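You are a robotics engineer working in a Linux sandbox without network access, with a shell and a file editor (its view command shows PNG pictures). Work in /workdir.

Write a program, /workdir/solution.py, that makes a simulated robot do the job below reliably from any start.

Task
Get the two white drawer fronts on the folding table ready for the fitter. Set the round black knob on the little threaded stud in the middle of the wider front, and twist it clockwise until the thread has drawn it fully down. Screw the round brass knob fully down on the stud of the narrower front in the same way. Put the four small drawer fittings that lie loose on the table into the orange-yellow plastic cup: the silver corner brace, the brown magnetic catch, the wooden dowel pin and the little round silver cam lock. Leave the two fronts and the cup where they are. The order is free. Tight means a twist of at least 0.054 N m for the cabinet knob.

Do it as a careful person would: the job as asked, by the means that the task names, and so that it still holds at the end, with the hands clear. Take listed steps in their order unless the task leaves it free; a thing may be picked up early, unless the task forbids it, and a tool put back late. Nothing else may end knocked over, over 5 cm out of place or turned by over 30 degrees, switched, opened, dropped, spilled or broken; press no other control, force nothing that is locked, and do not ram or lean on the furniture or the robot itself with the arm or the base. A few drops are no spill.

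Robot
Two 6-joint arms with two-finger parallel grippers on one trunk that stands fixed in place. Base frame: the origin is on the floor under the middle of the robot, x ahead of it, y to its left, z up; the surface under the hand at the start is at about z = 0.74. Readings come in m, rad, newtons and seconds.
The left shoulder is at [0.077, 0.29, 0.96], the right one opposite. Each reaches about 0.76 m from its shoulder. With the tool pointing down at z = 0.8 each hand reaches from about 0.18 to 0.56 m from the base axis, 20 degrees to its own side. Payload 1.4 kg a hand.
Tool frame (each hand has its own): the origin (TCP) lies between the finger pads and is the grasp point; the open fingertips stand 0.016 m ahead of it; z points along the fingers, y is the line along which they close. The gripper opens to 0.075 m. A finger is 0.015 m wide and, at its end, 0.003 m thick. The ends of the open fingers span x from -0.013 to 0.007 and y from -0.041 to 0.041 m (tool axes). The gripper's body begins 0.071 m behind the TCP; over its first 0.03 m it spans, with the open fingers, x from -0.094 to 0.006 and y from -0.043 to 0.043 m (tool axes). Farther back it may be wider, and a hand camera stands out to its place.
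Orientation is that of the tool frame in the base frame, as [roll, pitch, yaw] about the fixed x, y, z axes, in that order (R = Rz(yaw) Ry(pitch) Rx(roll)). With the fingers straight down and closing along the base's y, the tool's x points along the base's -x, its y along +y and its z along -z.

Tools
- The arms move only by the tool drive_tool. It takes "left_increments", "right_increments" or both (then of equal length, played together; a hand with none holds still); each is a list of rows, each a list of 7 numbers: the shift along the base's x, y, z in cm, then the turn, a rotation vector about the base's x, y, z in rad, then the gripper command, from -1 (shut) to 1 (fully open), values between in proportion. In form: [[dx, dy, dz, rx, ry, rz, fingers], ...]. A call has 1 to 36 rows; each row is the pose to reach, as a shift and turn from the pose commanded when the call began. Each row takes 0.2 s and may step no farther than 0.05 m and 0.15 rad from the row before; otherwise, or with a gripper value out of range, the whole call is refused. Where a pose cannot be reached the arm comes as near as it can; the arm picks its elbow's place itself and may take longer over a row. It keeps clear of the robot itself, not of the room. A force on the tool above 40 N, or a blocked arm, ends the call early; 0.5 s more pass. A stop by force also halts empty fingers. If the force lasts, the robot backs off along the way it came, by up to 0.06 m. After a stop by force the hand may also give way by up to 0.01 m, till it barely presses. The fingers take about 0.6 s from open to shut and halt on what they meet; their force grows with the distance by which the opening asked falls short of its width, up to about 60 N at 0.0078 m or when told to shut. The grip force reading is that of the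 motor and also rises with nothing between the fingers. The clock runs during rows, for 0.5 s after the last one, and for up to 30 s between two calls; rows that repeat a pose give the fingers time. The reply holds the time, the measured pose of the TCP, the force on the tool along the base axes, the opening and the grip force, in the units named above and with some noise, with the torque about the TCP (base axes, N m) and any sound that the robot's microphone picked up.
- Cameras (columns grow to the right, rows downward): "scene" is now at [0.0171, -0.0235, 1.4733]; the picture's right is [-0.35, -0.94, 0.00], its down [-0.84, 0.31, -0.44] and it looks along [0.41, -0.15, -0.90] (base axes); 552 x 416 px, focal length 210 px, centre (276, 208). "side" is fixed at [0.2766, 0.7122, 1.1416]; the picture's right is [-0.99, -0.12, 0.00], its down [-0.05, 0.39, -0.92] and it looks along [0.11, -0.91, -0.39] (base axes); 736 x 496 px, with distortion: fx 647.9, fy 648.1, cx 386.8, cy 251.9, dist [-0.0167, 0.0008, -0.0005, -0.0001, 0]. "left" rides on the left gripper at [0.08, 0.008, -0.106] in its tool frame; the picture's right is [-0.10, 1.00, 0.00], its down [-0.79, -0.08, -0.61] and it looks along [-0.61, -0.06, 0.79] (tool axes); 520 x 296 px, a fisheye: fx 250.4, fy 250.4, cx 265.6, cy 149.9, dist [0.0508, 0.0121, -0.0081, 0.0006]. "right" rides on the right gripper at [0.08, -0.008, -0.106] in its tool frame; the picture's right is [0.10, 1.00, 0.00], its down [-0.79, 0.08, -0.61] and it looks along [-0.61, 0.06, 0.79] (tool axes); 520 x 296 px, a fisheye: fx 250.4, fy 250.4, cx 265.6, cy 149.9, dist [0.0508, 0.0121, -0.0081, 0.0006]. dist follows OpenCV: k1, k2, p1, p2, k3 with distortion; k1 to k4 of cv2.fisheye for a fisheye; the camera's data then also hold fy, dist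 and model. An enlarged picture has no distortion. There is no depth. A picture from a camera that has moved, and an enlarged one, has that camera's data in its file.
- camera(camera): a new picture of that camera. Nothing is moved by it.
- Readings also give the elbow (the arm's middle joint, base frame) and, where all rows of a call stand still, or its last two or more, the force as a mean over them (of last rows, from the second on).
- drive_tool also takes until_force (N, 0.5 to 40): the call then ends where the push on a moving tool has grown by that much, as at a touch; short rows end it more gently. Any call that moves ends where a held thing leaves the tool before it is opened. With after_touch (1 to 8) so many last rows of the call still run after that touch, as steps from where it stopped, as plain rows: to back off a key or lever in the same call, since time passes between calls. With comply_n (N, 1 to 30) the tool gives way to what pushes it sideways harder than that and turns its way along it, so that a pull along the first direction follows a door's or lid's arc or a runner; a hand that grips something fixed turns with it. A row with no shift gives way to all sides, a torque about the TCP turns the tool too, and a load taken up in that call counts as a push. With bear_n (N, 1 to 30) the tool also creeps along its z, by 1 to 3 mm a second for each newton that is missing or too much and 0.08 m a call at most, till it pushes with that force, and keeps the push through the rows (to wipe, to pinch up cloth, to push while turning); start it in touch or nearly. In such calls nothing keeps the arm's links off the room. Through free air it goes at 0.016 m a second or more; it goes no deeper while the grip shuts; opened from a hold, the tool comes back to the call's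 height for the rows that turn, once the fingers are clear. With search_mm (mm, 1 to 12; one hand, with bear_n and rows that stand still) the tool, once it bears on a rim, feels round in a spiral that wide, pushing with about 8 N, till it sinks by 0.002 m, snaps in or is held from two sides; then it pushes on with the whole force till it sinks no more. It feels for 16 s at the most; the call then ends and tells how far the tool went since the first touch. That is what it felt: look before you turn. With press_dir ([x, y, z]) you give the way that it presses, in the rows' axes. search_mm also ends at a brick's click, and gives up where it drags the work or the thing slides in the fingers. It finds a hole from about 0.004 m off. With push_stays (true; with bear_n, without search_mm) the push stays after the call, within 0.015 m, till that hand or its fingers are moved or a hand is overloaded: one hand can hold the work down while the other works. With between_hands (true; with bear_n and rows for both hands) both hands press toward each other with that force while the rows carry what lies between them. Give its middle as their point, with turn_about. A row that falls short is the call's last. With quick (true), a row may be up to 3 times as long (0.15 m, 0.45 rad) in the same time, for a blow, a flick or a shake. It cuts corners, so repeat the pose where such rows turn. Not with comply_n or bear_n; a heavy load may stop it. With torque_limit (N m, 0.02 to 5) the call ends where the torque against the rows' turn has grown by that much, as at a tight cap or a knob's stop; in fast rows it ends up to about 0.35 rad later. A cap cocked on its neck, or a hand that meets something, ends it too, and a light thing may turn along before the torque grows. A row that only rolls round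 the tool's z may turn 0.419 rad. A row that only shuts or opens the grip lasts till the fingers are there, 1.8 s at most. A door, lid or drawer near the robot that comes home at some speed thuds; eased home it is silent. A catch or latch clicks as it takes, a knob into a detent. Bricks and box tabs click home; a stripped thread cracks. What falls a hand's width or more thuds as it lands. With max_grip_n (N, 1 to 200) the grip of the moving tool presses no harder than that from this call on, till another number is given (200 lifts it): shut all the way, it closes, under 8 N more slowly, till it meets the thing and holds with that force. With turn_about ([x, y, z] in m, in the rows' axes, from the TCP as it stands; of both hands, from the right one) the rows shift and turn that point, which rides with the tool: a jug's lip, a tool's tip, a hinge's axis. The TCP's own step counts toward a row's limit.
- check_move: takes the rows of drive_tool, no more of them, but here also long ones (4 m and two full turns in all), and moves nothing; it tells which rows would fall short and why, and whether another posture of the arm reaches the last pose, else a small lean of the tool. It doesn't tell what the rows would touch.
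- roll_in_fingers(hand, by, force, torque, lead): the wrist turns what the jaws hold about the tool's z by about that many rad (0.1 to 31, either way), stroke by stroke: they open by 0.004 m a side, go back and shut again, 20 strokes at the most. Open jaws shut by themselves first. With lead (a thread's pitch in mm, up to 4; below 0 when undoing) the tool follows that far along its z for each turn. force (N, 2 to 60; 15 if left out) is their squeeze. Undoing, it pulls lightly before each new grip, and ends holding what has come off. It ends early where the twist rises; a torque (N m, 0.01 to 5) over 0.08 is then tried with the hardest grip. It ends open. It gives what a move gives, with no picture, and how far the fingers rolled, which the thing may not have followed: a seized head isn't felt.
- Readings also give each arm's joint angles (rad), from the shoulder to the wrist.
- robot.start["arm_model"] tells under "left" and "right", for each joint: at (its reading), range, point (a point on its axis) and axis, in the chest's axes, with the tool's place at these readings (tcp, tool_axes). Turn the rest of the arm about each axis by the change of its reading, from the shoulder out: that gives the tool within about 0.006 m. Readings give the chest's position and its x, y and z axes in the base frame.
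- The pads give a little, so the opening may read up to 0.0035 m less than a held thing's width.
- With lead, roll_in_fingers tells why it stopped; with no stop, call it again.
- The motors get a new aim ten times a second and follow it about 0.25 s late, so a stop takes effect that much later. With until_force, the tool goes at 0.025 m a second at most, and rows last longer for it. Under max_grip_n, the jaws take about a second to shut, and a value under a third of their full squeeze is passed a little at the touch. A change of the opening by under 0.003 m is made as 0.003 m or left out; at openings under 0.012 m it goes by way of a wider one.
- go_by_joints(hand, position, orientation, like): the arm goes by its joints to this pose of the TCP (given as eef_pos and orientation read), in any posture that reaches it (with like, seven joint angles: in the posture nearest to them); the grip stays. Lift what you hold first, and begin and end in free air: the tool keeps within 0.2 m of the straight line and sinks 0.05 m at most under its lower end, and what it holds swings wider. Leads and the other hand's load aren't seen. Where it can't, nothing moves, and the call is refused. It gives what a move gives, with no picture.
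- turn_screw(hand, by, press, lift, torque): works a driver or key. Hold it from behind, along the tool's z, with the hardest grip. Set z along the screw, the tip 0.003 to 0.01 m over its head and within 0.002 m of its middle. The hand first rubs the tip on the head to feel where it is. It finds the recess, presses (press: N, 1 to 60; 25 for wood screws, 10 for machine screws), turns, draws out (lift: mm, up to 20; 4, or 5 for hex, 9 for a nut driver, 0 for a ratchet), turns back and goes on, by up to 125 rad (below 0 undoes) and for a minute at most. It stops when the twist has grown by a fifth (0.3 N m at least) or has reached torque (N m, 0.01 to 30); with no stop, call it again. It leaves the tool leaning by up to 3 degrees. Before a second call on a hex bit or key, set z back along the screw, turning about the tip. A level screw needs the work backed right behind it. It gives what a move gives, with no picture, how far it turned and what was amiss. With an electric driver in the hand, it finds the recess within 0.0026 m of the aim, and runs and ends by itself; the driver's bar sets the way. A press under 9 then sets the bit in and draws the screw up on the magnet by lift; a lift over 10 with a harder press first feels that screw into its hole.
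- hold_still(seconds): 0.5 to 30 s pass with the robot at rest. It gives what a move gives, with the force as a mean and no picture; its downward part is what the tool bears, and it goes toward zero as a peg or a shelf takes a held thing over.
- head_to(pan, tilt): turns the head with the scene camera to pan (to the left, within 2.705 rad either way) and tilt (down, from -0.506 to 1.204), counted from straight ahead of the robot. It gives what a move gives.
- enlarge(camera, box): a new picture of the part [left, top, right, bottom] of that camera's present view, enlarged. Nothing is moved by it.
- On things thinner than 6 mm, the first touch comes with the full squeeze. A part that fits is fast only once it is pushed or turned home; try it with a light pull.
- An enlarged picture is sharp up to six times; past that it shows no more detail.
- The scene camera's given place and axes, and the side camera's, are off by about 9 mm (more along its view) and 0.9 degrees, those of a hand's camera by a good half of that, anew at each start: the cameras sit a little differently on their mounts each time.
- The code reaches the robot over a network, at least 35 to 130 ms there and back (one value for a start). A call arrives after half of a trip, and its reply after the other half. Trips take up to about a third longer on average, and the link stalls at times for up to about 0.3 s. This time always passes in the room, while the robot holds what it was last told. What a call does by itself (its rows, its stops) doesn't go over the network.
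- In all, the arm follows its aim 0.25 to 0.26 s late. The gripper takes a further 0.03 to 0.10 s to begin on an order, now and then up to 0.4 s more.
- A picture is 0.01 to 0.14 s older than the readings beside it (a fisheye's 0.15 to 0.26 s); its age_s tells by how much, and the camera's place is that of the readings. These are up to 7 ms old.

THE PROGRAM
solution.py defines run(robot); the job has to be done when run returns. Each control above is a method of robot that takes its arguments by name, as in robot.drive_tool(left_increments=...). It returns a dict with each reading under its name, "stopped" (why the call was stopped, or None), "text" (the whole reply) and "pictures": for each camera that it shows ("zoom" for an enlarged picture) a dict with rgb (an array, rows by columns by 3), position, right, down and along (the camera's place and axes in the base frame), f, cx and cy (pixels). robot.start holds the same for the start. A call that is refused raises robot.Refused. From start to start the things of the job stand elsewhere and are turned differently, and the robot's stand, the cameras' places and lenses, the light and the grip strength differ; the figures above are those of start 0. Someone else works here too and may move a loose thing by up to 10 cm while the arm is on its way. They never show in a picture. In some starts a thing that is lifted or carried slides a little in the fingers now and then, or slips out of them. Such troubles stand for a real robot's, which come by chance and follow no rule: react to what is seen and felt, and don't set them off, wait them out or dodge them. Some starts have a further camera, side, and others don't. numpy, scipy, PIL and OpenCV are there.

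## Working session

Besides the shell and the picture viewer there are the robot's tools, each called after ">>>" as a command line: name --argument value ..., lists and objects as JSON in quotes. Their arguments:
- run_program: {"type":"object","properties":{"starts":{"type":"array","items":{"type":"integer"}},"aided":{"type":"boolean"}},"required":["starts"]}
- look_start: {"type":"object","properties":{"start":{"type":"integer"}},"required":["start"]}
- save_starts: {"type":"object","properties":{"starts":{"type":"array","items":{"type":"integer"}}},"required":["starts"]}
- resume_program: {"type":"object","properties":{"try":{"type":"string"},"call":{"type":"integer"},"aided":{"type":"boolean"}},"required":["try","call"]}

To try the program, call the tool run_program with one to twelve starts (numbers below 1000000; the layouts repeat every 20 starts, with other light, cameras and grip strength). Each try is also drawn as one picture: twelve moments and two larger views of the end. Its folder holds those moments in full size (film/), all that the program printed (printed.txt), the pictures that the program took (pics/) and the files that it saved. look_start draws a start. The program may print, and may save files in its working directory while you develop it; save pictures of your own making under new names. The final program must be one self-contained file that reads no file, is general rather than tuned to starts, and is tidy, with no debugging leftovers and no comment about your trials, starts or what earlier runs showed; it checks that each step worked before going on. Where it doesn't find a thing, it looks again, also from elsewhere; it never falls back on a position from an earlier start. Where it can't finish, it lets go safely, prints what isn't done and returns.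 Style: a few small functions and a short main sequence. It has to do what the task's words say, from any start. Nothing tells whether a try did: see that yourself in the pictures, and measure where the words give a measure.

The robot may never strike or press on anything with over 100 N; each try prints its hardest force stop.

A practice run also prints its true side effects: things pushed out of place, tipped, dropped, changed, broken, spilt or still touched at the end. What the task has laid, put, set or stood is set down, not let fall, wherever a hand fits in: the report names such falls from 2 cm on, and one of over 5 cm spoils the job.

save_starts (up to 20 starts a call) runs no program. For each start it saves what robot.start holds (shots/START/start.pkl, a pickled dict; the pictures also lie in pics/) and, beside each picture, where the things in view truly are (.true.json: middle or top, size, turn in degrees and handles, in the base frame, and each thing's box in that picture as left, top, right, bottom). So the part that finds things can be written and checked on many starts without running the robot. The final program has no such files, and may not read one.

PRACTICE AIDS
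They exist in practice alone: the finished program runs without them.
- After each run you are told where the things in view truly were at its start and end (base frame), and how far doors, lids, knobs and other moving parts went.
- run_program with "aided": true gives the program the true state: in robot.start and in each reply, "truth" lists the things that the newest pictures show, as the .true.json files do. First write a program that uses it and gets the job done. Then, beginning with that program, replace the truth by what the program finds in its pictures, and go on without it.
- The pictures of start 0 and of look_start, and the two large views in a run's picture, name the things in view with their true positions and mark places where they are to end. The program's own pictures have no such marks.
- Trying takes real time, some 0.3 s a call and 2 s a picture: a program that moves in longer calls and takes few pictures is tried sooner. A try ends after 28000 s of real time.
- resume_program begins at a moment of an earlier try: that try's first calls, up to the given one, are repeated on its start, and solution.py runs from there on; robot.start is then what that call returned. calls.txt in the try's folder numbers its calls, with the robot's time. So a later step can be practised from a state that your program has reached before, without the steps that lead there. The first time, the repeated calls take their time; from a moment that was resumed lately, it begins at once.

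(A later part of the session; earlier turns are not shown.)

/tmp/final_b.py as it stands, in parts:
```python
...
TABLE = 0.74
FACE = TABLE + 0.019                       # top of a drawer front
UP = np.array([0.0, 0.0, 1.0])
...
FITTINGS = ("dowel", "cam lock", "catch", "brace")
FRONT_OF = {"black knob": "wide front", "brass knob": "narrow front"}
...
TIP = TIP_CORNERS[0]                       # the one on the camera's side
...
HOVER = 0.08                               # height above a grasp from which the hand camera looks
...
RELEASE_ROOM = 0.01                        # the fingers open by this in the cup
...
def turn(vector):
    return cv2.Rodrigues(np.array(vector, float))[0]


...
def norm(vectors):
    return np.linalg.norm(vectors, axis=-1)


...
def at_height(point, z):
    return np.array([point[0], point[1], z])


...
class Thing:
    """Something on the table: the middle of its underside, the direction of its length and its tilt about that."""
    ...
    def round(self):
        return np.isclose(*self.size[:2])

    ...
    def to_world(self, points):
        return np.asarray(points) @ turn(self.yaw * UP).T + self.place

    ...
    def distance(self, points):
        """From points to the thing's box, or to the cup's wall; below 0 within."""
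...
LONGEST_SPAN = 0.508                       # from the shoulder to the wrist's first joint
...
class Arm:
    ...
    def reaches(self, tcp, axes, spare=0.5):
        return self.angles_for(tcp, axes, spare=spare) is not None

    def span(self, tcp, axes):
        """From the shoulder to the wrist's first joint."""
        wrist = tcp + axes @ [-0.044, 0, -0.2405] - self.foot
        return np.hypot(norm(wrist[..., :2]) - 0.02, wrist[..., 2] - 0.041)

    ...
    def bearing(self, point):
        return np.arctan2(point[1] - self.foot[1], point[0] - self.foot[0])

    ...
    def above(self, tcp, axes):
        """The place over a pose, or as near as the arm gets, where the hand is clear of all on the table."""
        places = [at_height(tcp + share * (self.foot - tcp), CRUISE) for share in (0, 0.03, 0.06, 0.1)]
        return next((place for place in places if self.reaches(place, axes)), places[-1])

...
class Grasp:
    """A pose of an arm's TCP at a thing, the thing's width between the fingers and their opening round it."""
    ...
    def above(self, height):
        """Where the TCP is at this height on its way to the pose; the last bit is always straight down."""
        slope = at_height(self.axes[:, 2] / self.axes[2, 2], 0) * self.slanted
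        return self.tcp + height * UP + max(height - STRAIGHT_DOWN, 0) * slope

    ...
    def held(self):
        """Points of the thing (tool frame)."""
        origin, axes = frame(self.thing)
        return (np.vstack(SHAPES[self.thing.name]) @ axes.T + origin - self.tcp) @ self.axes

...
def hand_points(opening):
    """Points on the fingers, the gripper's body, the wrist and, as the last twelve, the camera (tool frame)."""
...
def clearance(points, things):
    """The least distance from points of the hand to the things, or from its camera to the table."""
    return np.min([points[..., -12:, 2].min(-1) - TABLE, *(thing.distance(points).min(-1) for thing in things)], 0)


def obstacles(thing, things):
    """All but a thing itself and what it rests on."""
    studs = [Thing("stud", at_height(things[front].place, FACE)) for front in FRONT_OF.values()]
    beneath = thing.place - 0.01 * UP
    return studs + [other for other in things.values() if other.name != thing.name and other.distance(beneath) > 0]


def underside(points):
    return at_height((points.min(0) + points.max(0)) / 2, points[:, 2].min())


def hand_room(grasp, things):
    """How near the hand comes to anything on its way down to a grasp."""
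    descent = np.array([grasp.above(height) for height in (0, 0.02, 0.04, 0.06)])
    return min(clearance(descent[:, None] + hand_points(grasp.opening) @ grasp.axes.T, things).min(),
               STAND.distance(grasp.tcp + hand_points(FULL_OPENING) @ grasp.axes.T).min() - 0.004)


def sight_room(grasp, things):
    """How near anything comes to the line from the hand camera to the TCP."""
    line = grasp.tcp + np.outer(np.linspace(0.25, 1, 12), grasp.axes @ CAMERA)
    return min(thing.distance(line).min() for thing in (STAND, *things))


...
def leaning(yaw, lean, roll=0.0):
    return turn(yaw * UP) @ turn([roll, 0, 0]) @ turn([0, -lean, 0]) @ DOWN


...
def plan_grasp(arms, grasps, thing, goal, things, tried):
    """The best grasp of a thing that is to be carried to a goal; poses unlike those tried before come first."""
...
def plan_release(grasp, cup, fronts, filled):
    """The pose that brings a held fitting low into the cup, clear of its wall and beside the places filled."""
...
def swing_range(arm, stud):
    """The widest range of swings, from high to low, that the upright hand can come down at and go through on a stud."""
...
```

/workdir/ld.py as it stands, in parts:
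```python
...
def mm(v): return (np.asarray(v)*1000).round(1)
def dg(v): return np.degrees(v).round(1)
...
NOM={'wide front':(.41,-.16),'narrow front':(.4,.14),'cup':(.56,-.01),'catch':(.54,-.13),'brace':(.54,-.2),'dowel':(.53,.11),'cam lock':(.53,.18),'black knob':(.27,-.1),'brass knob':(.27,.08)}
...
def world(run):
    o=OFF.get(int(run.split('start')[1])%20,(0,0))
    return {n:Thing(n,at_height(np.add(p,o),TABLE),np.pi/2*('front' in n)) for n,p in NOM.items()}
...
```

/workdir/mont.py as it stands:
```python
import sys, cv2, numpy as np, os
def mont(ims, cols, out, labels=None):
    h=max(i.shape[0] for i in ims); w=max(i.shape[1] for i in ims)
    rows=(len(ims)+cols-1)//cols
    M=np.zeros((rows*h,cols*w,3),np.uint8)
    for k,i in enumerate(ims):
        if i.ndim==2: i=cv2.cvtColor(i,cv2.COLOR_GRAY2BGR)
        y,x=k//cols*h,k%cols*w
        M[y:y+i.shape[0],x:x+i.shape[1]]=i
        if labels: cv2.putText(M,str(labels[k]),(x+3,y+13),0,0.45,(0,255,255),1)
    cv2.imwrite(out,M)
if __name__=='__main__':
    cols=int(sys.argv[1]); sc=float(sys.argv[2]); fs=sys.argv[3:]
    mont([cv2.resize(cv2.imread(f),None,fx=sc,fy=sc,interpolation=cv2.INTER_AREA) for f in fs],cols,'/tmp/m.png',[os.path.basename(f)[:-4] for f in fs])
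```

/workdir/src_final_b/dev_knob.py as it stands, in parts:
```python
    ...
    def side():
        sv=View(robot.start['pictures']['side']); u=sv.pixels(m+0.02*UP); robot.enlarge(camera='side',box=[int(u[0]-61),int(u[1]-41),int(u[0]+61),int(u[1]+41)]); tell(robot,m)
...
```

```bash
cd /workdir && cat src/dev_log.py; ls runs/039_start512 runs/039_start512/film; head -80 runs/039_start512/calls.txt | cut -c1-220
```

```text
import pickle, time
np.set_printoptions(suppress=True,linewidth=200,precision=4)
_F=open('dev.txt','w')
def log(*a): print(*a,file=_F,flush=True)
def mm(v): return (np.asarray(v)*1000).round(1)
def dg(v): return np.degrees(v).round(1)
class Spy:
    def __init__(s,r):
        s.r=r; s.start=r.start; s.Refused=r.Refused; s.truth={}; s.n=0; s.note(r.start)
    def note(s,o):
        s.seen=o.get('truth') or []
        for t in s.seen: s.truth[t['name']]=t
    def __getattr__(s,k):
        def f(**kw):
            o=getattr(s.r,k)(**kw); s.n+=1; s.note(o)
            if o.get('stopped'): log('   #',s.n,k,'STOP',o['stopped'][:110])
            extra={a:b for a,b in o.items() if not a.startswith(('left','right','chest','head')) and a not in('stopped','text','time','truth','pictures','taken') and k!='enlarge' and not a.startswith('stopped')}
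            if extra: log('   #',s.n,k,extra)
            return o
        return f
def tell(robot,near,tag=''):
    log(tag,'#',robot.n,[(t['name'][:6],t['centre'],t['yaw'],t['tilt'],t['foot_top_z'][0]) for t in robot.seen if norm(np.array(t['centre'][:2])-near[:2])<0.04])
def state(arm,tag):
    p,R=arm.pose(); log(tag,'#',arm.robot.n,'t',arm.reading['time'],'tcp',mm(p),'z',dg(R[:2,2]),'j6',arm.read('joint angles')[6],'F',arm.read('force'),'T',arm.read('wrist_torque'),'w',arm.read('width'),arm.read('gripper_force'))
DATA=[]
def keep(tag,v,robot,**more):
    if tag=='calib': return
    DATA.append(dict(tag=tag,n=robot.n,png=cv2.imencode('.jpg',v.rgb.astype(np.uint8),[cv2.IMWRITE_JPEG_QUALITY,97,cv2.IMWRITE_JPEG_SAMPLING_FACTOR,cv2.IMWRITE_JPEG_SAMPLING_FACTOR_444])[1],free=cv2.imencode('.png',(v.free>0).astype(np.uint8))[1],f=v.f,centre=v.centre,place=v.place,axes=v.axes,truth=robot.seen,known=dict(robot.truth),meta=getattr(v,'meta',None),**more))
def dump(robot):
    pickle.dump(DATA,open('data.pkl','wb')); pickle.dump({k:v for k,v in robot.start.items() if k!='pictures'},open('start.pkl','wb'))
runs/039_start512:
calls.txt
film
film.png
pics
printed.txt
solution.py

runs/039_start512/film:
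00_0s.png
01_43s.png
02_78s.png
03_122s.png
04_153s.png
05_239s.png
06_300s.png
07_419s.png
08_524s.png
09_653s.png
10_899s.png
11_985s.png
1 3.8 s drive_tool
2 7.8 s drive_tool
3 9.0 s head_to
4 9.1 s enlarge
5 14.7 s enlarge
6 14.8 s enlarge
7 14.8 s enlarge
8 14.9 s enlarge
9 38.2 s drive_tool
10 42.4 s drive_tool
11 43.5 s hold_still
12 43.5 s enlarge
13 45.9 s drive_tool
14 47.0 s hold_still
15 47.0 s enlarge
16 49.2 s drive_tool
17 50.3 s hold_still
18 50.4 s enlarge
19 54.7 s drive_tool
20 55.8 s hold_still
21 55.9 s enlarge
22 58.9 s drive_tool
23 60.0 s hold_still
24 60.0 s enlarge
25 62.4 s drive_tool
26 63.4 s hold_still
27 63.5 s enlarge
28 66.5 s drive_tool
29 67.6 s hold_still
30 67.6 s enlarge
31 69.3 s drive_tool
32 72.8 s drive_tool
33 73.8 s hold_still
34 73.9 s enlarge
35 75.7 s drive_tool
36 76.8 s hold_still
37 76.9 s enlarge
38 78.2 s drive_tool
39 80.0 s drive_tool
40 85.8 s drive_tool
41 87.0 s drive_tool
42 88.0 s head_to
43 88.1 s enlarge
44 92.9 s enlarge
45 93.0 s enlarge
46 93.0 s enlarge
47 93.1 s enlarge
48 114.3 s drive_tool
49 118.5 s drive_tool
50 119.5 s hold_still
51 119.6 s enlarge
52 121.9 s drive_tool
53 123.0 s hold_still
54 123.0 s enlarge
55 127.3 s drive_tool
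56 128.4 s hold_still
57 128.5 s enlarge
58 131.4 s drive_tool
59 132.5 s hold_still
60 133.5 s hold_still
61 133.6 s enlarge
62 135.9 s drive_tool
63 137.0 s hold_still
64 137.1 s enlarge
65 140.0 s drive_tool
66 141.1 s hold_still
67 141.1 s enlarge
68 144.2 s drive_tool
69 145.3 s hold_still
70 145.4 s enlarge
71 147.6 s drive_tool
72 152.8 s drive_tool
73 153.9 s drive_tool
74 155.1 s head_to
75 155.2 s enlarge
76 160.2 s enlarge
77 160.3 s enlarge
78 160.3 s enlarge
79 160.4 s enlarge
80 181.4 s drive_tool
```

View /workdir/runs/040_start512/film.png

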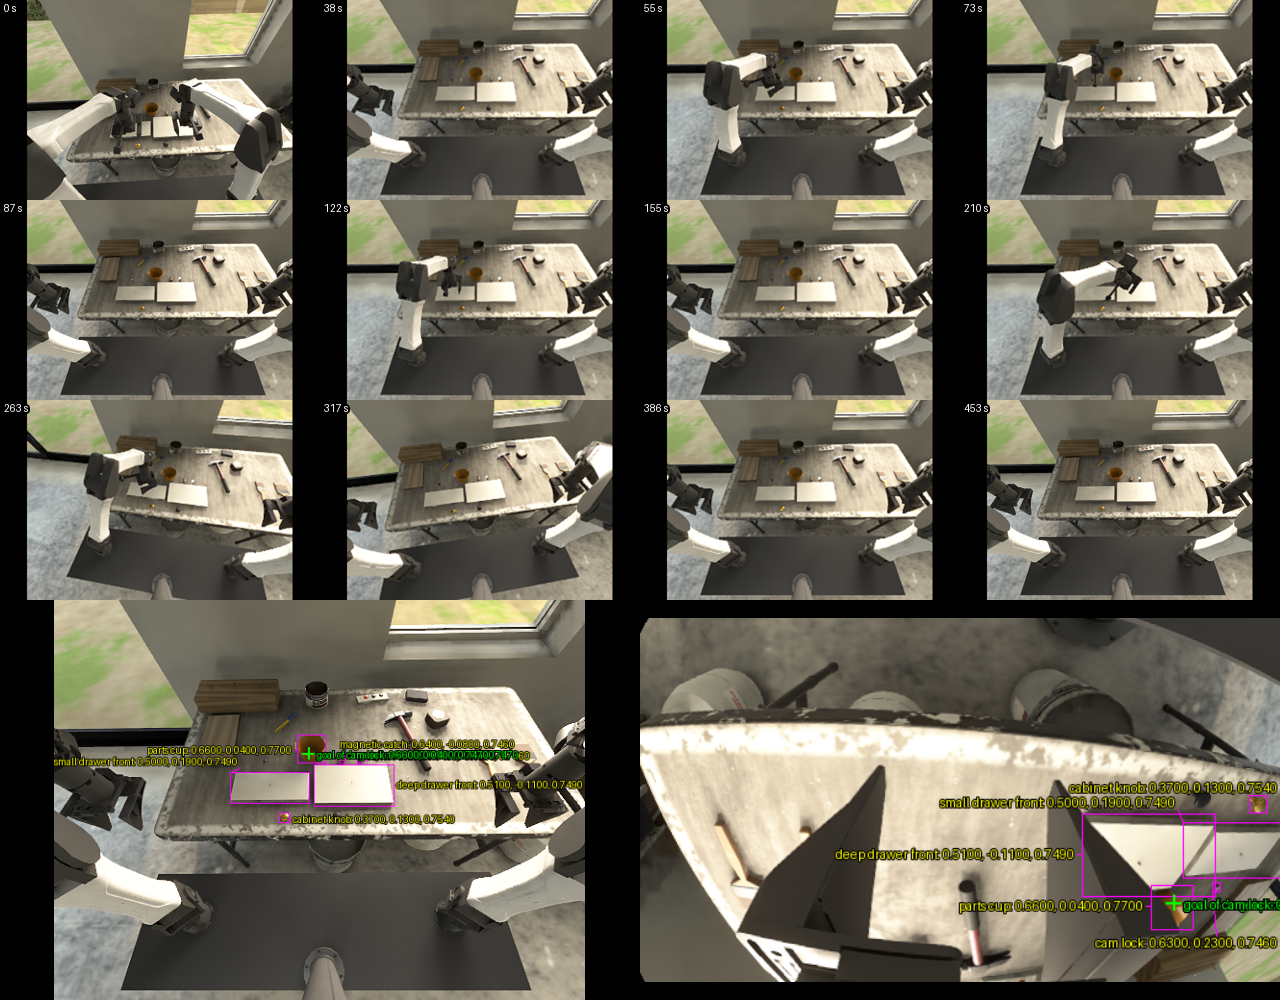

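```bash
cd /workdir && cat t_near.py; cat runs/040_start512/dev.txt | head -60; cat ld.py | head -40
```

```text
from ld import *
import time,types,sys
r=types.SimpleNamespace(start=pickle.load(open('shots/0/start.pkl','rb'))); arms=[Arm(r,'left'),Arm(r,'right')]
def corners(t):
    if t.name=='cup': return t.place+lathe((54,5))
    return t.to_world(np.array(list(product(np.linspace(-.5,.5,12),np.linspace(-.5,.5,8),(.3,))))*t.size)
def gap(a,b):
    if b.name=='cup': a,b=b,a
    if a.name=='cup': return (norm((corners(b)-a.place)[:,:2]).min()-0.054)
    return min(a.outside(corners(b)).min(),b.outside(corners(a)).min())
def show(W,n):
    t=time.time()
    try:
        g=plan_grasp(arms,fitting_grasps,W[n],W['cup'].place,W) if n in FITTINGS else plan_grasp([min(arms,key=lambda a:norm(a.foot-W[FRONT_OF[n]].place))],screwing_grasps,W[n],W[FRONT_OF[n]].place,W)
        pts=(g.tcp+np.outer(np.linspace(0,.08,17),UP))[:,None]+hand_points(g.opening)@g.axes.T
        c,who=min((o.distance(pts).min(),o.name) for o in obstacles(W[n],W))
        tip=(g.tcp+g.axes@[0,0,.016]-W[n].place)@turn(W[n].yaw*UP)
        s=f"{n:10} {g.arm.side:5} z {dg(g.axes[:2,2])} y {g.axes[:,1].round(2)} at {mm(tip[:2])} open {g.opening*1000:.0f} clr {c*1000:.1f} {who}"
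    except Trouble as e: s=f'{n} {e}'; c=-1
    return c,s+f' {time.time()-t:.1f}s'
if __name__=='__main__':
  W=world('start16'); W['cup'].place[:2]=.510,-.108; W['dowel']=Thing('dowel',np.array([.475,-.048,TABLE]),np.radians(-3)); print(show(W,'dowel')[1])
  rng=np.random.default_rng(int(sys.argv[2])); N=0; cs=[]
  while N<int(sys.argv[1]):
    st=rng.integers(20); W=world(f'start{st}'); m=rng.choice([*FITTINGS,*FITTINGS,'cup','cup',*FRONT_OF,*FRONT_OF.values()]); a=rng.uniform(0,7); W[m].place=W[m].place+rng.uniform(.05,.1)*np.array([np.cos(a),np.sin(a),0]); W[m].yaw+=rng.uniform(-.15,.15)
    g,who=min((gap(o,W[m]),o.name) for o in W.values() if o is not W[m])
    if g<0.002 or corners(W[m])[:,0].min()<.19: continue
    N+=1
    if g>0.035: cs.append(1); continue
    todo=[n for n in (*FITTINGS,*FRONT_OF) if n==m or gap(W[n],W[m])<.035]
    if not todo: cs.append(1); continue
    res=[show(W,n) for n in todo]; c,s=min(res); cs.append(c)
    if c<0.005: print(st,m,mm(W[m].place)[:2],f'gap {g*1000:.0f} {who} |',s,flush=True)
  cs=np.array(cs); print([(k,int((cs<k/1000).sum())) for k in (-2,0,2,4,6)],N)
fronts [(0.86, 511.9, -118.9, 740.0, 90.2), (0.86, 511.8, -118.6, 740.0, 91.2), (0.52, 521.6, 176.0, 740.0, 91.2), (0.45, 523.1, 158.7, 740.0, 89.4), (0.87, 496.9, 173.2, 740.0, 90.6), (0.66, 369.8, -114.9, 740.0, 90.0), (0.63, 368.9, -109.3, 740.0, 90.0), (0.58, 497.8, 209.4, 740.0, 89.8)]
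  found cup [(0.84, 665, 36, 740, 0, '*'), (0.82, 664, 36, 740, 0), (0.19, 341, 152, 740, 0)]
  found dowel [(0.8, 709, 104, 740, 2, '*'), (0.76, 709, 105, 740, 2), (0.36, 632, 419, 740, 100)]
  found cam lock [(0.77, 636, 226, 740, 0, '*'), (0.44, 625, -153, 740, 90), (0.31, 307, 156, 740, 114), (0.31, 306, -197, 740, 90)]
  found catch [(0.71, 643, -84, 740, 2, '*'), (0.63, 656, -84, 740, 5), (0.44, 711, 102, 740, 2), (0.4, 703, 102, 740, -3)]
  found brace [(0.73, 646, -154, 740, 1, '*'), (0.36, 308, 414, 740, 264), (0.31, 260, 287, 740, 228), (0.3, 312, 158, 740, 256)]
  found black knob [(0.82, 375, -53, 740, 0, '*'), (0.29, 291, -117, 740, 0), (0.29, 294, 290, 740, 0), (0.28, 293, -280, 740, 0)]
  found brass knob [(0.75, 375, 126, 740, 0, '*')]
== dowel 6 32 87.0
   surprise 2.8
   learn [ -3.6 -13.1  -4.2] [ 1.1 -3.3  2. ] rest [-0.  -0.4  0.1] [ 0.1 -0.   0.1]
mount left [ 1.2 -1.5  2.6]
   surprise 0.0
   learn [ 0.9 -1.4  2.4] [ 0.  -0.2 -0.2] rest [ 0. -0.  0.] [ 0. -0. -0.]
   surprise 2.9
   learn [0.8 1.6 0.6] [ 0.5 -0.1  0.3] rest [0.4 1.  0.1] [ 0.1 -0.1  0.2]
   surprise 1.1
   learn [-1.   1.2 -0.6] [-0.2 -0.2 -0.4] rest [-0.6  1.1 -0.4] [-0.2 -0.1 -0.3]
   surprise 2.6
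   learn [-1.7  0.5  0.7] [-0.2  0.2 -0.2] rest [-1.4  0.1  0.2] [-0.   0.1 -0.1]
   surprise 5.7
   learn [-0.4  3.4  0. ] [0.8 0.4 0.3] rest [-1.1  2.7  0.4] [0.5 0.3 0.3]
  look dowel [(0.86, 714, 104, 740, -2, 0)]
    # 31 [('dowel ', [0.702, 0.109, 0.745], 0.0, 0, 0.74)]
TROUBLE dowel there is no clear way to it 31
fronts [(0.86, 511.9, -118.9, 740.0, 90.2), (0.86, 511.8, -118.6, 740.0, 91.2), (0.52, 521.6, 176.0, 740.0, 91.2), (0.45, 523.1, 158.7, 740.0, 89.4), (0.87, 496.9, 173.2, 740.0, 90.6), (0.66, 369.8, -114.9, 740.0, 90.0), (0.63, 368.9, -109.3, 740.0, 90.0), (0.58, 246.1, 336.6, 740.0, 90.0)]
  found cup [(0.84, 664, 36, 740, 0, '*'), (0.83, 664, 36, 740, 0), (0.2, 347, 88, 740, 0)]
  found dowel [(0.79, 708, 104, 740, 2, '*'), (0.78, 708, 105, 740, 0), (0.37, 632, 412, 740, 103), (0.31, 712, 355, 740, 10)]
  found cam lock [(0.76, 636, 226, 740, 0, '*'), (0.41, 625, -154, 740, 82), (0.32, 307, 156, 740, 114), (0.32, 306, -197, 740, 90)]
  found catch [(0.7, 643, -84, 740, 2, '*'), (0.66, 656, -84, 740, 5), (0.48, 629, 366, 740, 101), (0.46, 628, 367, 740, 88)]
  found brace [(0.72, 646, -154, 740, 1, '*'), (0.41, 636, 364, 740, 88), (0.38, 309, -49, 740, 263), (0.36, 308, 413, 740, 264)]
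  found black knob [(0.81, 374, -53, 740, 0, '*'), (0.28, 294, 290, 740, 0), (0.27, 294, -281, 740, 0), (0.27, 294, -281, 740, 0)]
  found brass knob [(0.75, 375, 126, 740, 0, '*')]
== dowel 40 121 156.4
   surprise 0.0
   learn [0.  1.3 0.5] [-0.3  0.   0.2] rest [ 0.   0.1 -0. ] [-0.  0. -0.]
   surprise 1.5
   learn [-0.4 -2.8 -0.3] [ 0.  -0.1 -0.3] rest [-0.2 -1.3 -0.3] [ 0.  -0.1 -0.1]
   surprise 2.4
   learn [ 1.4  0.5 -0.1] [ 0.3 -0.   0.3] rest [ 0.8  0.6 -0.3] [ 0.1 -0.   0.2]
   surprise 1.5
   learn [-1.1  1.1 -1.1] [-0.2 -0.3 -0.4] rest [-0.7  1.1 -0.7] [-0.2 -0.2 -0.3]
   surprise 1.6
   learn [-1.4  0.1  0.5] [-0.1  0.1 -0.2] rest [-1.2 -0.1  0.2] [-0.   0.1 -0.1]
   surprise 4.0
   learn [-0.5  2.7 -0. ] [0.6 0.3 0.3] rest [-1.   2.1  0.3] [0.4 0.3 0.3]
  look dowel [(0.86, 716, 103, 740, -1, 0)]
    # 62 [('dowel ', [0.702, 0.109, 0.745], 0.0, 0, 0.74)]
TROUBLE dowel there is no clear way to it 62
fronts [(0.86, 512.1, -119.6, 740.0, 91.2), (0.85, 512.4, -120.5, 740.0, 91.2), (0.57, 514.8, -131.6, 740.0, 90.6), (0.52, 475.7, 176.4, 740.0, 90.0), (0.89, 500.0, 176.4, 740.0, 90.4), (0.87, 499.5, 175.0, 740.0, 90.6), (0.64, 370.6, -114.3, 740.0, 90.6), (0.59, 371.0, -155.6, 740.0, 90.4)]
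  found cup [(0.82, 666, 36, 740, 0, '*'), (0.82, 666, 37, 740, 0), (0.18, 346, 98, 740, 0)]
  found dowel [(0.73, 709, 105, 740, 2, '*'), (0.73, 710, 104, 740, 1), (0.34, 633, 420, 740, 101), (0.32, 691, 354, 740, 9)]
  found cam lock [(0.61, 637, 226, 740, 0, '*'), (0.43, 626, -154, 740, 84), (0.34, 307, 156, 740, 108), (0.34, 307, -29, 740, -40)]
  found catch [(0.72, 645, -84, 740, 4, '*'), (0.63, 659, -84, 740, 5), (0.46, 719, 102, 740, -1), (0.43, 629, 364, 740, 100)]
  found brace [(0.69, 647, -154, 740, 0, '*'), (0.37, 310, -48, 740, 264), (0.36, 260, 291, 740, 227), (0.36, 308, 412, 740, 266)]
  found black knob [(0.78, 376, -54, 740, 0, '*'), (0.29, 293, -276, 740, 0), (0.29, 294, -276, 740, 0), (0.25, 295, -116, 740, 0)]
  found brass knob [(0.76, 375, 126, 740, 0, '*')]
== dowel 71 200 223.3
   surprise 0.0
   learn [1.1 0.3 0.5] [-0.  -0.   0.3] rest [ 0. -0.  0.] [0. 0. 0.]
import pickle,glob,os
from mont import mont
for f in ('a_core','b_arm','c_see','d_plan'):
    if os.path.exists(f'/workdir/src/{f}.py'): exec(compile(open(f'/workdir/src/{f}.py').read(),f,'exec'))
def log(*a): pass
def keep(*a,**k): pass
def mm(v): return (np.asarray(v)*1000).round(1)
def dg(v): return np.degrees(v).round(1)
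np.set_printoptions(suppress=True,precision=3,linewidth=200)
def load(run):
    out=[]
    for d in pickle.load(open(f'{run}/data.pkl','rb')):
        v=View.__new__(View); v.rgb=cv2.imdecode(d['png'],1).astype(np.float32); v.free=cv2.imdecode(d["free"],0).astype(np.float32)
        v.f,v.centre,v.place,v.axes=d['f'],d['centre'],d['place'],d['axes']; d['v']=v; out.append(d)
    return out
def bgr(v): return np.ascontiguousarray(np.clip(v.rgb if hasattr(v,'rgb') else v,0,255)[...,::-1].astype(np.uint8))
def crop(v,P,r,size=130):
    u=v.pixels(P); k=r*v.f/norm(P-v.place); return cv2.resize(cv2.getRectSubPix(bgr(v),(int(2*k),int(2*k)),tuple(map(float,u))),(size,size),interpolation=cv2.INTER_CUBIC)
NOM={'wide front':(.41,-.16),'narrow front':(.4,.14),'cup':(.56,-.01),'catch':(.54,-.13),'brace':(.54,-.2),'dowel':(.53,.11),'cam lock':(.53,.18),'black knob':(.27,-.1),'brass knob':(.27,.08)}
OFF={11:(.1,.05),12:(.1,.05),4:(.05,-.1),14:(.05,-.1),16:(-.05,-.1),19:(-.05,-.1),1:(.05,.05),7:(0,-.1),10:(0,-.05),13:(.05,-.05),17:(.05,-.05),15:(.05,0)}
def world(run):
    o=OFF.get(int(run.split('start')[1])%20,(0,0))
    return {n:Thing(n,at_height(np.add(p,o),TABLE),np.pi/2*('front' in n)) for n,p in NOM.items()}
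def tiles_of(run,D):
    if '/006_' in run:
        W=world(run); tw,_,_=fit_fronts(D[0]['v'],[W['wide front'],W['narrow front']],(0.02,0.03),(1e-4,1e-4),24)
        vs=[d['v'] for d in D[1:5]]
        for v in vs: v.nudge(tw)
        return vs
    return [d['v'] for d in D if d['tag']=='tile'][:4]
def tint_at(v,P,r=2):
    usual = np.median(tints(np.log(v.rgb[::8, ::8] + 10))[v.free[::8, ::8] > 0], 0)
    u=v.pixels(P).round().astype(int)
    return np.median(tints(np.log(v.rgb[u[1]-r:u[1]+r+1,u[0]-r:u[0]+r+1]+10)).reshape(-1,3),0)-usual
```

```bash
cd /workdir && cat src/dev_skew.py; cat > t_skew2.py <<'EOF'
from t_near import *
import ld
def mk(skews,stations_):
    def pinches(arm, part):
        length, width, _ = part.size
        if part.round:
            return [(abs(swing) / 5, arm.bearing(part.place) + swing, width, (0, 0, 0)) for swing in np.linspace(-2, 2, 11)]
        aside, stations = 0, stations_ if length > 0.03 else (0,)
        if part.name == "brace":
            aside, width, stations = (0.006 * np.sin(part.tilt), 0.012, (0.006,)) if part.tilt else (0, width, (-0.012,))
        across = [(2 * abs(skew) + 0.7 * (station != stations[0]), part.yaw + flip + skew, width, (station, aside, 0))
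                  for flip, skew, station in product((0, np.pi), skews, stations)]
        return across + [(0.6, part.yaw + quarter, length, (0, aside, 0)) for quarter in (-np.pi / 2, np.pi / 2)]
    return pinches
def probe(W,n):
    th=W[n]; obs=obstacles(th,W); t=time.time()
    try:
        g=plan_grasp(arms,fitting_grasps,th,W['cup'].place,W,[])
        tip=(g.tcp+g.axes@[0,0,.016]-th.place)@turn(th.yaw*UP)
        return f'{hand_room(g,obs)*1000:4.1f} {g.arm.side} lean {dg(np.arccos(-g.axes[2,2]))} y {g.axes[:,1].round(2)} at {mm(tip[:2])} open {g.opening*1000:.0f} sl {g.slanted} sight {sight_room(g,obs)*1000:.0f} {time.time()-t:.1f}s'
    except Trouble: return f'none {time.time()-t:.1f}s'
W=world('start11'); W['cup'].place[:2]=.665,.036
for sk in ((0,-.25,.25),(0,-.25,.25,-.5,.5),(0,-.25,.25,-.5,.5,-.75,.75)):
    ld.pinches=mk(sk,(0,-.014,.014))
    for p in ((.702,.109),(.708,.104),(.715,.104),(.72,.1)):
        W['dowel']=Thing('dowel',np.array([*p,TABLE]),0.0)
        print(len(sk),p,probe(W,'dowel'),flush=True)
EOF
python3 t_skew2.py
```

```text
_fg=fetching_grasps; WANT=[0]
def fetching_grasps(arm,knob):
    for c,g in _fg(arm,knob):
        sk=0 if knob.round else np.arcsin(abs(g.axes[:,1]@turn(knob.yaw*UP)[:,1]))
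        yield c-6*sk+(0 if knob.round else 10*abs(sk-WANT[0])),g
_close=close_on
def close_on(g):
    try: _close(g)
    finally: g.arm.look(); tell(g.arm.robot,g.tcp,'  closed w %.4f'%g.arm.read('width'))
def run(robot):
    robot=Spy(robot); job=Job(robot); job.to_do=list(FRONT_OF); rng=np.random.default_rng(int(abs(robot.start['left_eef_pos'][0])*1e5))
    job.survey(0)
    for name,want in (('black knob',.3),('brass knob',.6),('black knob',.6),('brass knob',.3)):
        try:
            log('==',name,want)
            front=job.things[FRONT_OF[name]]; arm=min(job.arms,key=lambda a:norm(front.place-a.foot)); WANT[0]=0
            g=job.take(fetch(job,name,arm),[arm],screwing_grasps,front)
            p=at_height(front.place+[-.13,0,0],TABLE) if front.place[0]>.45 else front.to_world([-.06*np.sign(front.place[1])*np.sign(np.sin(front.yaw)),0,.019])
            ax=arm.facing(p,rng.uniform(-1.4,1.4),.7); tcp=p-underside(g.held()@ax.T)
            set_down(replace(g,tcp=tcp,axes=ax)); robot.hold_still(seconds=3)
            job.failures[name]=1; job.survey(0); job.look_closer(); WANT[0]=want; log('-- fallen')
            job.things[name]=fetch(job,name,arm); log('OK'); print('ok',name,want)
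        except (Trouble,robot.Refused,KeyError) as e:
            print(name,want,repr(e)); log('TROUBLE',e)
            for a in job.arms: withdraw(a)
            job.survey(0); job.look_closer()
        dump(robot)
    for a in job.arms: withdraw(a)
3 (0.702, 0.109)  6.4 left lean 44.0 y [ 0.    0.94 -0.34] at [-10.9   1.3] open 24 sl False sight 27 0.8s
3 (0.708, 0.104)  0.6 left lean 46.1 y [ 0.24  0.95 -0.2 ] at [-10.4  -0.1] open 24 sl False sight 17 1.1s
3 (0.715, 0.104)  0.6 left lean 46.1 y [ 0.24  0.95 -0.2 ] at [-10.4  -0.1] open 24 sl True sight 19 0.9s
3 (0.72, 0.1) none 0.7s
5 (0.702, 0.109)  6.4 left lean 44.0 y [ 0.    0.94 -0.34] at [-10.9   1.3] open 24 sl False sight 27 1.0s
5 (0.708, 0.104)  0.6 left lean 46.1 y [ 0.24  0.95 -0.2 ] at [-10.4  -0.1] open 24 sl False sight 17 1.8s
5 (0.715, 0.104)  0.6 left lean 46.1 y [ 0.24  0.95 -0.2 ] at [-10.4  -0.1] open 24 sl True sight 19 1.4s
5 (0.72, 0.1) none 1.2s
7 (0.702, 0.109)  6.4 left lean 44.0 y [ 0.    0.94 -0.34] at [-10.9   1.3] open 24 sl False sight 27 1.1s
7 (0.708, 0.104)  0.6 left lean 46.1 y [ 0.24  0.95 -0.2 ] at [-10.4  -0.1] open 24 sl False sight 17 2.2s
7 (0.715, 0.104)  0.6 left lean 46.1 y [ 0.24  0.95 -0.2 ] at [-10.4  -0.1] open 24 sl True sight 19 1.9s
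7 (0.72, 0.1) none 1.7s
```

```bash
cd /workdir && cat > t_skew3.py <<'EOF'
from t_near import *
import ld
W=world('start11'); W['cup'].place[:2]=.665,.036
arm=arms[0]; print(arm.model['range'], arm.foot)
for p in ((.715,.104),):
  th=W['dowel']=Thing('dowel',np.array([*p,TABLE]),0.0); obs=obstacles(th,W)
  for skew in (0,-.25,-.5,-.75):
    for roll in (-.35,-.2,0,.2,.35):
      row=[]
      for lean in np.radians(np.arange(30,61,5)):
        axes=leaning(skew,lean,roll); ahead=0.006*np.sin(lean)-0.007*np.cos(lean)
        tcp=th.to_world((-.014,0,0))+turn(skew*UP)@[ahead,0,0]-axes@TIP+abs(roll)*(.0095+.014+.006)/2*UP
        g=Grasp(arm,th,tcp,axes,.0095,.0235)
        tcps=np.array([g.tcp,g.above(HOVER)])
        sp=arm.span(tcps,axes)
        row.append(f'{hand_room(g,obs)*1000:5.1f}/{(LONGEST_SPAN-sp[0])*1000:4.0f},{(LONGEST_SPAN-sp[1])*1000:4.0f} {int(arm.reaches(tcps[0],axes))}{int(arm.reaches(tcps[1],axes))}{int(arm.reaches(tcps[0],axes,0))}')
      print(f'{skew:5.2f} {roll:5.2f}',' | '.join(row))
EOF
python3 t_skew3.py
```

```text
[[-2.583  3.019]
 [-1.536  2.059]
 [ 0.     0.   ]
 [ 0.035  3.054]
 [-1.536  1.536]
 [ 0.035  3.107]
 [-2.059  2.059]] [0.06  0.3   0.919]
 0.00 -0.35   2.1/ -36, -45 000 |  -0.1/ -17, -24 000 |  -0.2/   2,  -4 101 |  -1.9/  19,  14 111 | -15.6/  34,  32 111 | -29.7/  48,  47 111 | -27.5/  59,  61 111
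 0.00 -0.20  -6.6/ -45, -54 000 |  -6.5/ -25, -34 000 |  -8.9/  -7, -14 001 |  -7.9/  11,   5 111 | -14.1/  26,  23 111 | -28.8/  40,  39 111 | -27.5/  51,  53 111
 0.00  0.00 -19.1/ -59, -69 000 | -19.7/ -40, -48 000 | -19.6/ -21, -28 000 | -18.8/  -4,  -9 101 | -18.0/  12,   9 111 | -27.1/  26,  25 111 | -27.5/  39,  40 111
 0.00  0.20 -30.2/ -77, -86 000 | -28.9/ -58, -66 000 | -31.7/ -39, -46 000 | -30.3/ -21, -26 000 | -30.2/  -4,  -8 111 | -31.5/  11,  10 111 | -28.1/  24,  26 111
 0.00  0.35 -37.8/ -92,-100 000 | -39.0/ -73, -80 000 | -41.2/ -54, -59 000 | -41.1/ -35, -40 000 | -40.5/ -18, -21 000 | -39.2/  -2,  -3 111 | -38.9/  12,  14 111
-0.25 -0.35   9.1/ -56, -64 000 |   8.8/ -35, -43 000 |   8.4/ -16, -22 000 |  -1.6/   3,  -1 111 | -15.6/  21,  18 111 | -21.4/  36,  36 111 | -27.2/  50,  52 111
-0.25 -0.20   1.8/ -54, -64 000 |   1.1/ -34, -42 000 |   1.1/ -14, -21 000 |   0.6/   5,  -1 111 | -14.1/  22,  19 111 | -24.0/  38,  37 111 | -29.2/  51,  53 111
-0.25  0.00  -9.4/ -55, -64 000 | -12.2/ -34, -43 000 | -10.4/ -14, -22 000 |  -9.3/   4,  -2 111 | -12.1/  21,  18 111 | -27.1/  37,  36 111 | -28.2/  50,  52 111
-0.25  0.20 -23.5/ -60, -69 000 | -21.1/ -39, -47 000 | -19.8/ -19, -26 000 | -23.1/  -0,  -6 101 | -21.8/  17,  14 111 | -28.8/  33,  32 111 | -27.0/  47,  48 111
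-0.25  0.35 -33.5/ -65, -73 000 | -33.3/ -44, -52 000 | -31.6/ -24, -30 000 | -31.3/  -6, -10 101 | -34.3/  12,  10 111 | -32.5/  28,  28 111 | -30.1/  42,  45 111
-0.50 -0.35  11.2/ -82, -90 000 |  11.1/ -62, -68 000 |  11.1/ -42, -48 000 |   5.3/ -23, -28 000 |  -7.4/  -6,  -8 111 | -13.2/  10,  10 111 | -24.7/  25,  27 111
-0.50 -0.20   6.3/ -70, -79 000 |   7.0/ -50, -58 000 |   8.1/ -31, -37 000 |   4.3/ -12, -17 000 |  -8.9/   5,   2 111 | -19.2/  21,  19 111 | -24.4/  34,  36 111
-0.50  0.00  -5.3/ -57, -66 000 |  -5.5/ -37, -45 000 |  -3.7/ -18, -25 000 |  -2.2/   1,  -5 101 | -12.1/  17,  13 111 | -20.3/  32,  31 111 | -23.0/  45,  46 111
-0.50  0.20 -17.1/ -48, -57 000 | -17.6/ -27, -36 000 | -17.4/  -8, -15 000 | -16.2/  10,   4 111 | -14.4/  26,  23 111 | -19.3/  41,  40 111 | -24.4/  53,  55 111
-0.50  0.35 -28.2/ -43, -51 000 | -26.9/ -23, -30 000 | -24.5/  -3, -10 101 | -22.4/  14,  10 111 | -21.0/  31,  28 111 | -24.4/  45,  45 111 | -24.7/  57,  60 111
-0.75 -0.35  10.6/-111,-118 000 |  10.6/ -93, -99 000 |  10.7/ -75, -80 000 |   5.7/ -58, -62 000 |   1.9/ -42, -44 000 | -10.7/ -27, -27 000 | -24.7/ -13, -11 111
-0.75 -0.20   7.4/ -91, -99 000 |   8.6/ -73, -80 000 |   9.3/ -55, -62 000 |   7.9/ -39, -44 000 |   0.4/ -23, -27 000 |  -9.8/  -9, -10 111 | -24.4/   3,   4 111
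-0.75  0.00  -5.0/ -65, -74 000 |  -1.1/ -47, -55 000 |   0.4/ -30, -37 000 |   2.2/ -14, -20 000 |  -0.9/   0,  -3 111 |  -8.1/  13,  12 111 | -23.0/  24,  25 111
-0.75  0.20 -17.1/ -42, -52 000 | -15.3/ -24, -33 000 | -13.3/  -8, -15 000 | -11.5/   8,   2 111 |  -9.1/  21,  18 111 |  -9.8/  33,  32 111 | -24.4/  43,  44 111
-0.75  0.35 -28.8/ -28, -36 000 | -20.6/ -10, -17 000 | -19.1/   7,   1 111 | -16.9/  22,  17 111 | -14.0/  35,  33 111 | -14.0/  46,  46 111 | -24.7/  55,  57 111
```

```bash
cd /workdir && ls *.py; nproc; cat > t_off2.py <<'EOF'
from t_near import *
import ld
from multiprocessing import Pool
def test(o):
    W={n:Thing(n,at_height(np.add(p,o),TABLE),np.pi/2*('front' in n)) for n,p in NOM.items()}
    fronts=[W['wide front'],W['narrow front']]; out=[]; filled=[]
    for n in FITTINGS:
        try:
            g=plan_grasp(arms,fitting_grasps,W[n],W['cup'].place,W,[])
        except Trouble: out.append(f'{n}:GRASP'); continue
        try:
            r=plan_release(g,W['cup'],fronts,filled)
            put=r.tcp+underside(g.held()@r.axes.T)-W['cup'].place; filled.append(put)
            hand=r.tcp+np.vstack([g.held(),hand_points(g.width+RELEASE_ROOM)])@r.axes.T
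            out.append(f'{g.arm.side[0]}{put[2]*1000:3.0f}/{min(abs(W["cup"].distance(hand)).min(),clearance(hand,fronts))*1000:3.0f}')
        except Trouble: out.append(f'{n}:REL')
    for k,f in FRONT_OF.items():
        stud=at_height(W[f].place,FACE); arm=min(arms,key=lambda a:norm(stud-a.foot))
        try: s=swing_range(arm,stud); t=f'{arm.side[0]} sw {np.ptp(s):.1f}'
        except Trouble: t='STUD'
        try:
            g=plan_grasp([arm],screwing_grasps,W[k],W[f].place,W,[]); t+=f' r{hand_room(g,obstacles(W[k],W))*1000:.0f}'
        except Trouble: t+=' KNOB'
        out.append(t)
    return f'{o[0]:5.2f} {o[1]:5.2f}  '+' | '.join(out)
if __name__=='__main__':
    with Pool(4) as p:
        for s in p.imap(test,list(product((-.1,-.05,0,.05,.1,.15),(-.15,-.1,-.05,0,.05,.1,.15)))): print(s,flush=True)
EOF
OMP_NUM_THREADS=1 python3 t_off2.py
```

```text
base.py
ed.py
fit1.py
fit2.py
fit3.py
kin.py
ld.py
mont.py
solution.py
t_430.py
t_a.py
t_black.py
t_br.py
t_cal.py
t_cal2.py
t_cam.py
t_cam2.py
t_cmp.py
t_cup.py
t_cup2.py
t_det.py
t_dim.py
t_dim2.py
t_end.py
t_end2.py
t_eng.py
t_fall.py
t_far.py
t_fetch.py
t_jam.py
t_jam2.py
t_knob.py
t_land.py
t_last.py
t_look.py
t_low.py
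t_map.py
t_mkcal.py
t_moves.py
t_mute.py
t_near.py
t_plan.py
t_post.py
t_rel.py
t_skew2.py
t_skew3.py
t_spot.py
t_stud.py
t_surv.py
t_sw.py
t_td.py
t_v.py
t_w.py
t_wide.py
t_x.py
tab.py
2
-0.10 -0.15  r  8/ 10 | l 12/  9 | r 12/  8 | r 17/  8 | r sw 3.6 KNOB | r sw 3.6 KNOB
-0.10 -0.10  l  8/ 13 | l 12/  9 | r 12/  8 | r 17/  8 | r sw 3.6 KNOB | l sw 3.6 KNOB
-0.10 -0.05  l  8/ 17 | l 12/  8 | r 12/  8 | r 17/  8 | r sw 3.6 KNOB | l sw 3.6 KNOB
-0.10  0.00  l  8/ 12 | l 12/  8 | r 17/  9 | r 17/  8 | r sw 3.6 KNOB | l sw 3.6 KNOB
-0.10  0.05  l  8/ 10 | l 12/ 10 | r 17/  8 | r 17/ 11 | r sw 3.6 KNOB | l sw 3.6 KNOB
-0.10  0.10  l  8/ 10 | l 12/ 11 | r 12/  8 | r 17/  9 | r sw 3.6 KNOB | l sw 3.6 KNOB
-0.10  0.15  l  8/ 10 | l 12/ 11 | l 17/  9 | r 17/  8 | r sw 3.6 KNOB | l sw 3.6 KNOB
-0.05 -0.15  r  8/ 10 | l 17/  9 | r 12/  8 | r 17/  8 | r sw 3.6 r2 | r sw 3.6 r2
-0.05 -0.10  l  8/  9 | l 12/  9 | r 12/  8 | r 17/ 10 | r sw 3.6 r2 | l sw 3.6 r2
-0.05 -0.05  l  8/ 13 | l 12/ 11 | r 12/  8 | r 17/  8 | r sw 3.6 r2 | l sw 3.6 r2
-0.05  0.00  l  8/ 11 | l 12/  8 | r 12/  9 | r 17/  8 | r sw 3.6 r2 | l sw 3.6 r2
-0.05  0.05  l  8/ 15 | l 12/ 11 | r 17/  9 | r 17/ 12 | r sw 3.6 r2 | l sw 3.6 r2
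-0.05  0.10  l  8/ 10 | l 12/ 11 | r 17/  9 | r 17/  8 | r sw 3.6 r2 | l sw 3.6 r2
-0.05  0.15  l  8/ 10 | l 12/ 10 | l 17/  9 | r 23/  8 | r sw 3.6 r2 | l sw 3.6 r2
 0.00 -0.15  r  8/ 15 | r 12/  8 | r 17/  8 | r 17/ 10 | r sw 3.6 r9 | r sw 3.6 r22
 0.00 -0.10  r  8/ 18 | l 17/  7 | r 12/  9 | r 17/ 10 | r sw 3.6 r9 | l sw 3.6 r31
 0.00 -0.05  l  8/  9 | l 17/  9 | r 12/  9 | r 17/ 11 | r sw 3.6 r13 | l sw 3.6 r26
 0.00  0.00  l  8/ 10 | l 12/ 12 | r 17/  8 | r 17/ 10 | r sw 3.6 r18 | l sw 3.6 r20
 0.00  0.05  l  8/  8 | l 12/ 11 | r 12/  9 | r 17/  8 | r sw 3.6 r19 | l sw 3.6 r15
 0.00  0.10  l  8/ 11 | l 12/  9 | r 17/  9 | r 23/  8 | r sw 3.6 r18 | l sw 3.6 r10
 0.00  0.15  l  8/ 12 | l 12/  9 | l 12/  8 | r 29/  7 | r sw 3.6 r18 | l sw 3.6 r7
 0.05 -0.15  r  8/ 12 | r 12/ 11 | r 12/  8 | r 17/ 10 | r sw 3.6 r30 | r sw 1.0 r33
 0.05 -0.10  r  8/  9 | r 12/ 12 | r 17/  9 | r 17/  8 | r sw 3.6 r26 | l sw 3.6 r32
 0.05 -0.05  l 23/ 10 | l 23/  7 | r 17/ 10 | r 17/  7 | r sw 3.6 r23 | l sw 3.6 r32
 0.05  0.00  l 17/ 10 | l 17/  9 | r 17/  8 | r 17/  6 | r sw 3.6 r21 | l sw 3.6 r33
 0.05  0.05  l 12/  8 | l 12/ 10 | r 23/  8 | r 23/  6 | r sw 3.6 r20 | l sw 3.6 r35
 0.05  0.10  l  8/  9 | l 12/ 12 | l 12/  9 | r 34/  9 | r sw 3.6 r19 | l sw 3.6 r37
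 0.05  0.15  l  8/ 11 | l 12/ 12 | l 12/  9 | l 17/ 10 | r sw 0.8 r18 | l sw 3.6 r41
 0.10 -0.15  r 12/  9 | r 12/  9 | r 17/  9 | r 12/  7 | r sw 3.6 r31 | STUD r34
 0.10 -0.10  r 17/  9 | l 17/  1 | r 17/  7 | r 12/  7 | r sw 3.6 r27 | l sw 0.4 r32
 0.10 -0.05  l 29/  7 | l 34/  5 | r 23/  8 | r 29/  9 | r sw 3.6 r25 | l sw 1.0 r33
 0.10  0.00  l 23/  7 | l 29/  9 | r 17/  7 | r 29/  8 | r sw 3.6 r23 | l sw 3.6 r34
 0.10  0.05  l 17/  6 | l 17/  6 | r 29/  9 | r 29/  6 | r sw 1.0 r21 | l sw 3.6 r36
 0.10  0.10  l 17/  8 | l 17/ 10 | l 17/  8 | r 34/  4 | r sw 0.4 r20 | l sw 3.6 r38
 0.10  0.15  l  8/  8 | l 12/  8 | l 17/ 10 | l 17/  8 | STUD r29 | l sw 3.6 r42
 0.15 -0.15  r 29/  9 | cam lock:REL | r 23/  7 | r 29/  9 | r sw 0.6 r32 | STUD r35
 0.15 -0.10  l 23/  0 | cam lock:REL | r 29/  8 | r 29/  7 | r sw 0.6 r28 | STUD r36
 0.15 -0.05  l 17/  1 | l 17/  1 | r 34/  8 | r 34/ 10 | r sw 0.4 r26 | STUD r34
 0.15  0.00  l 34/  3 | l 29/  2 | r 29/  7 | r 34/  5 | STUD r24 | STUD r35
 0.15  0.05  l 34/  9 | l 34/  6 | r 34/  5 | r 34/  3 | STUD r22 | l sw 0.6 r37
 0.15  0.10  l 29/  8 | l 34/  8 | r 17/  0 | r 17/  0 | STUD r33 | l sw 0.8 r39
 0.15  0.15  l 23/  6 | l 23/  6 | l 29/  8 | brace:REL | STUD r20 | l sw 1.0 r42
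```

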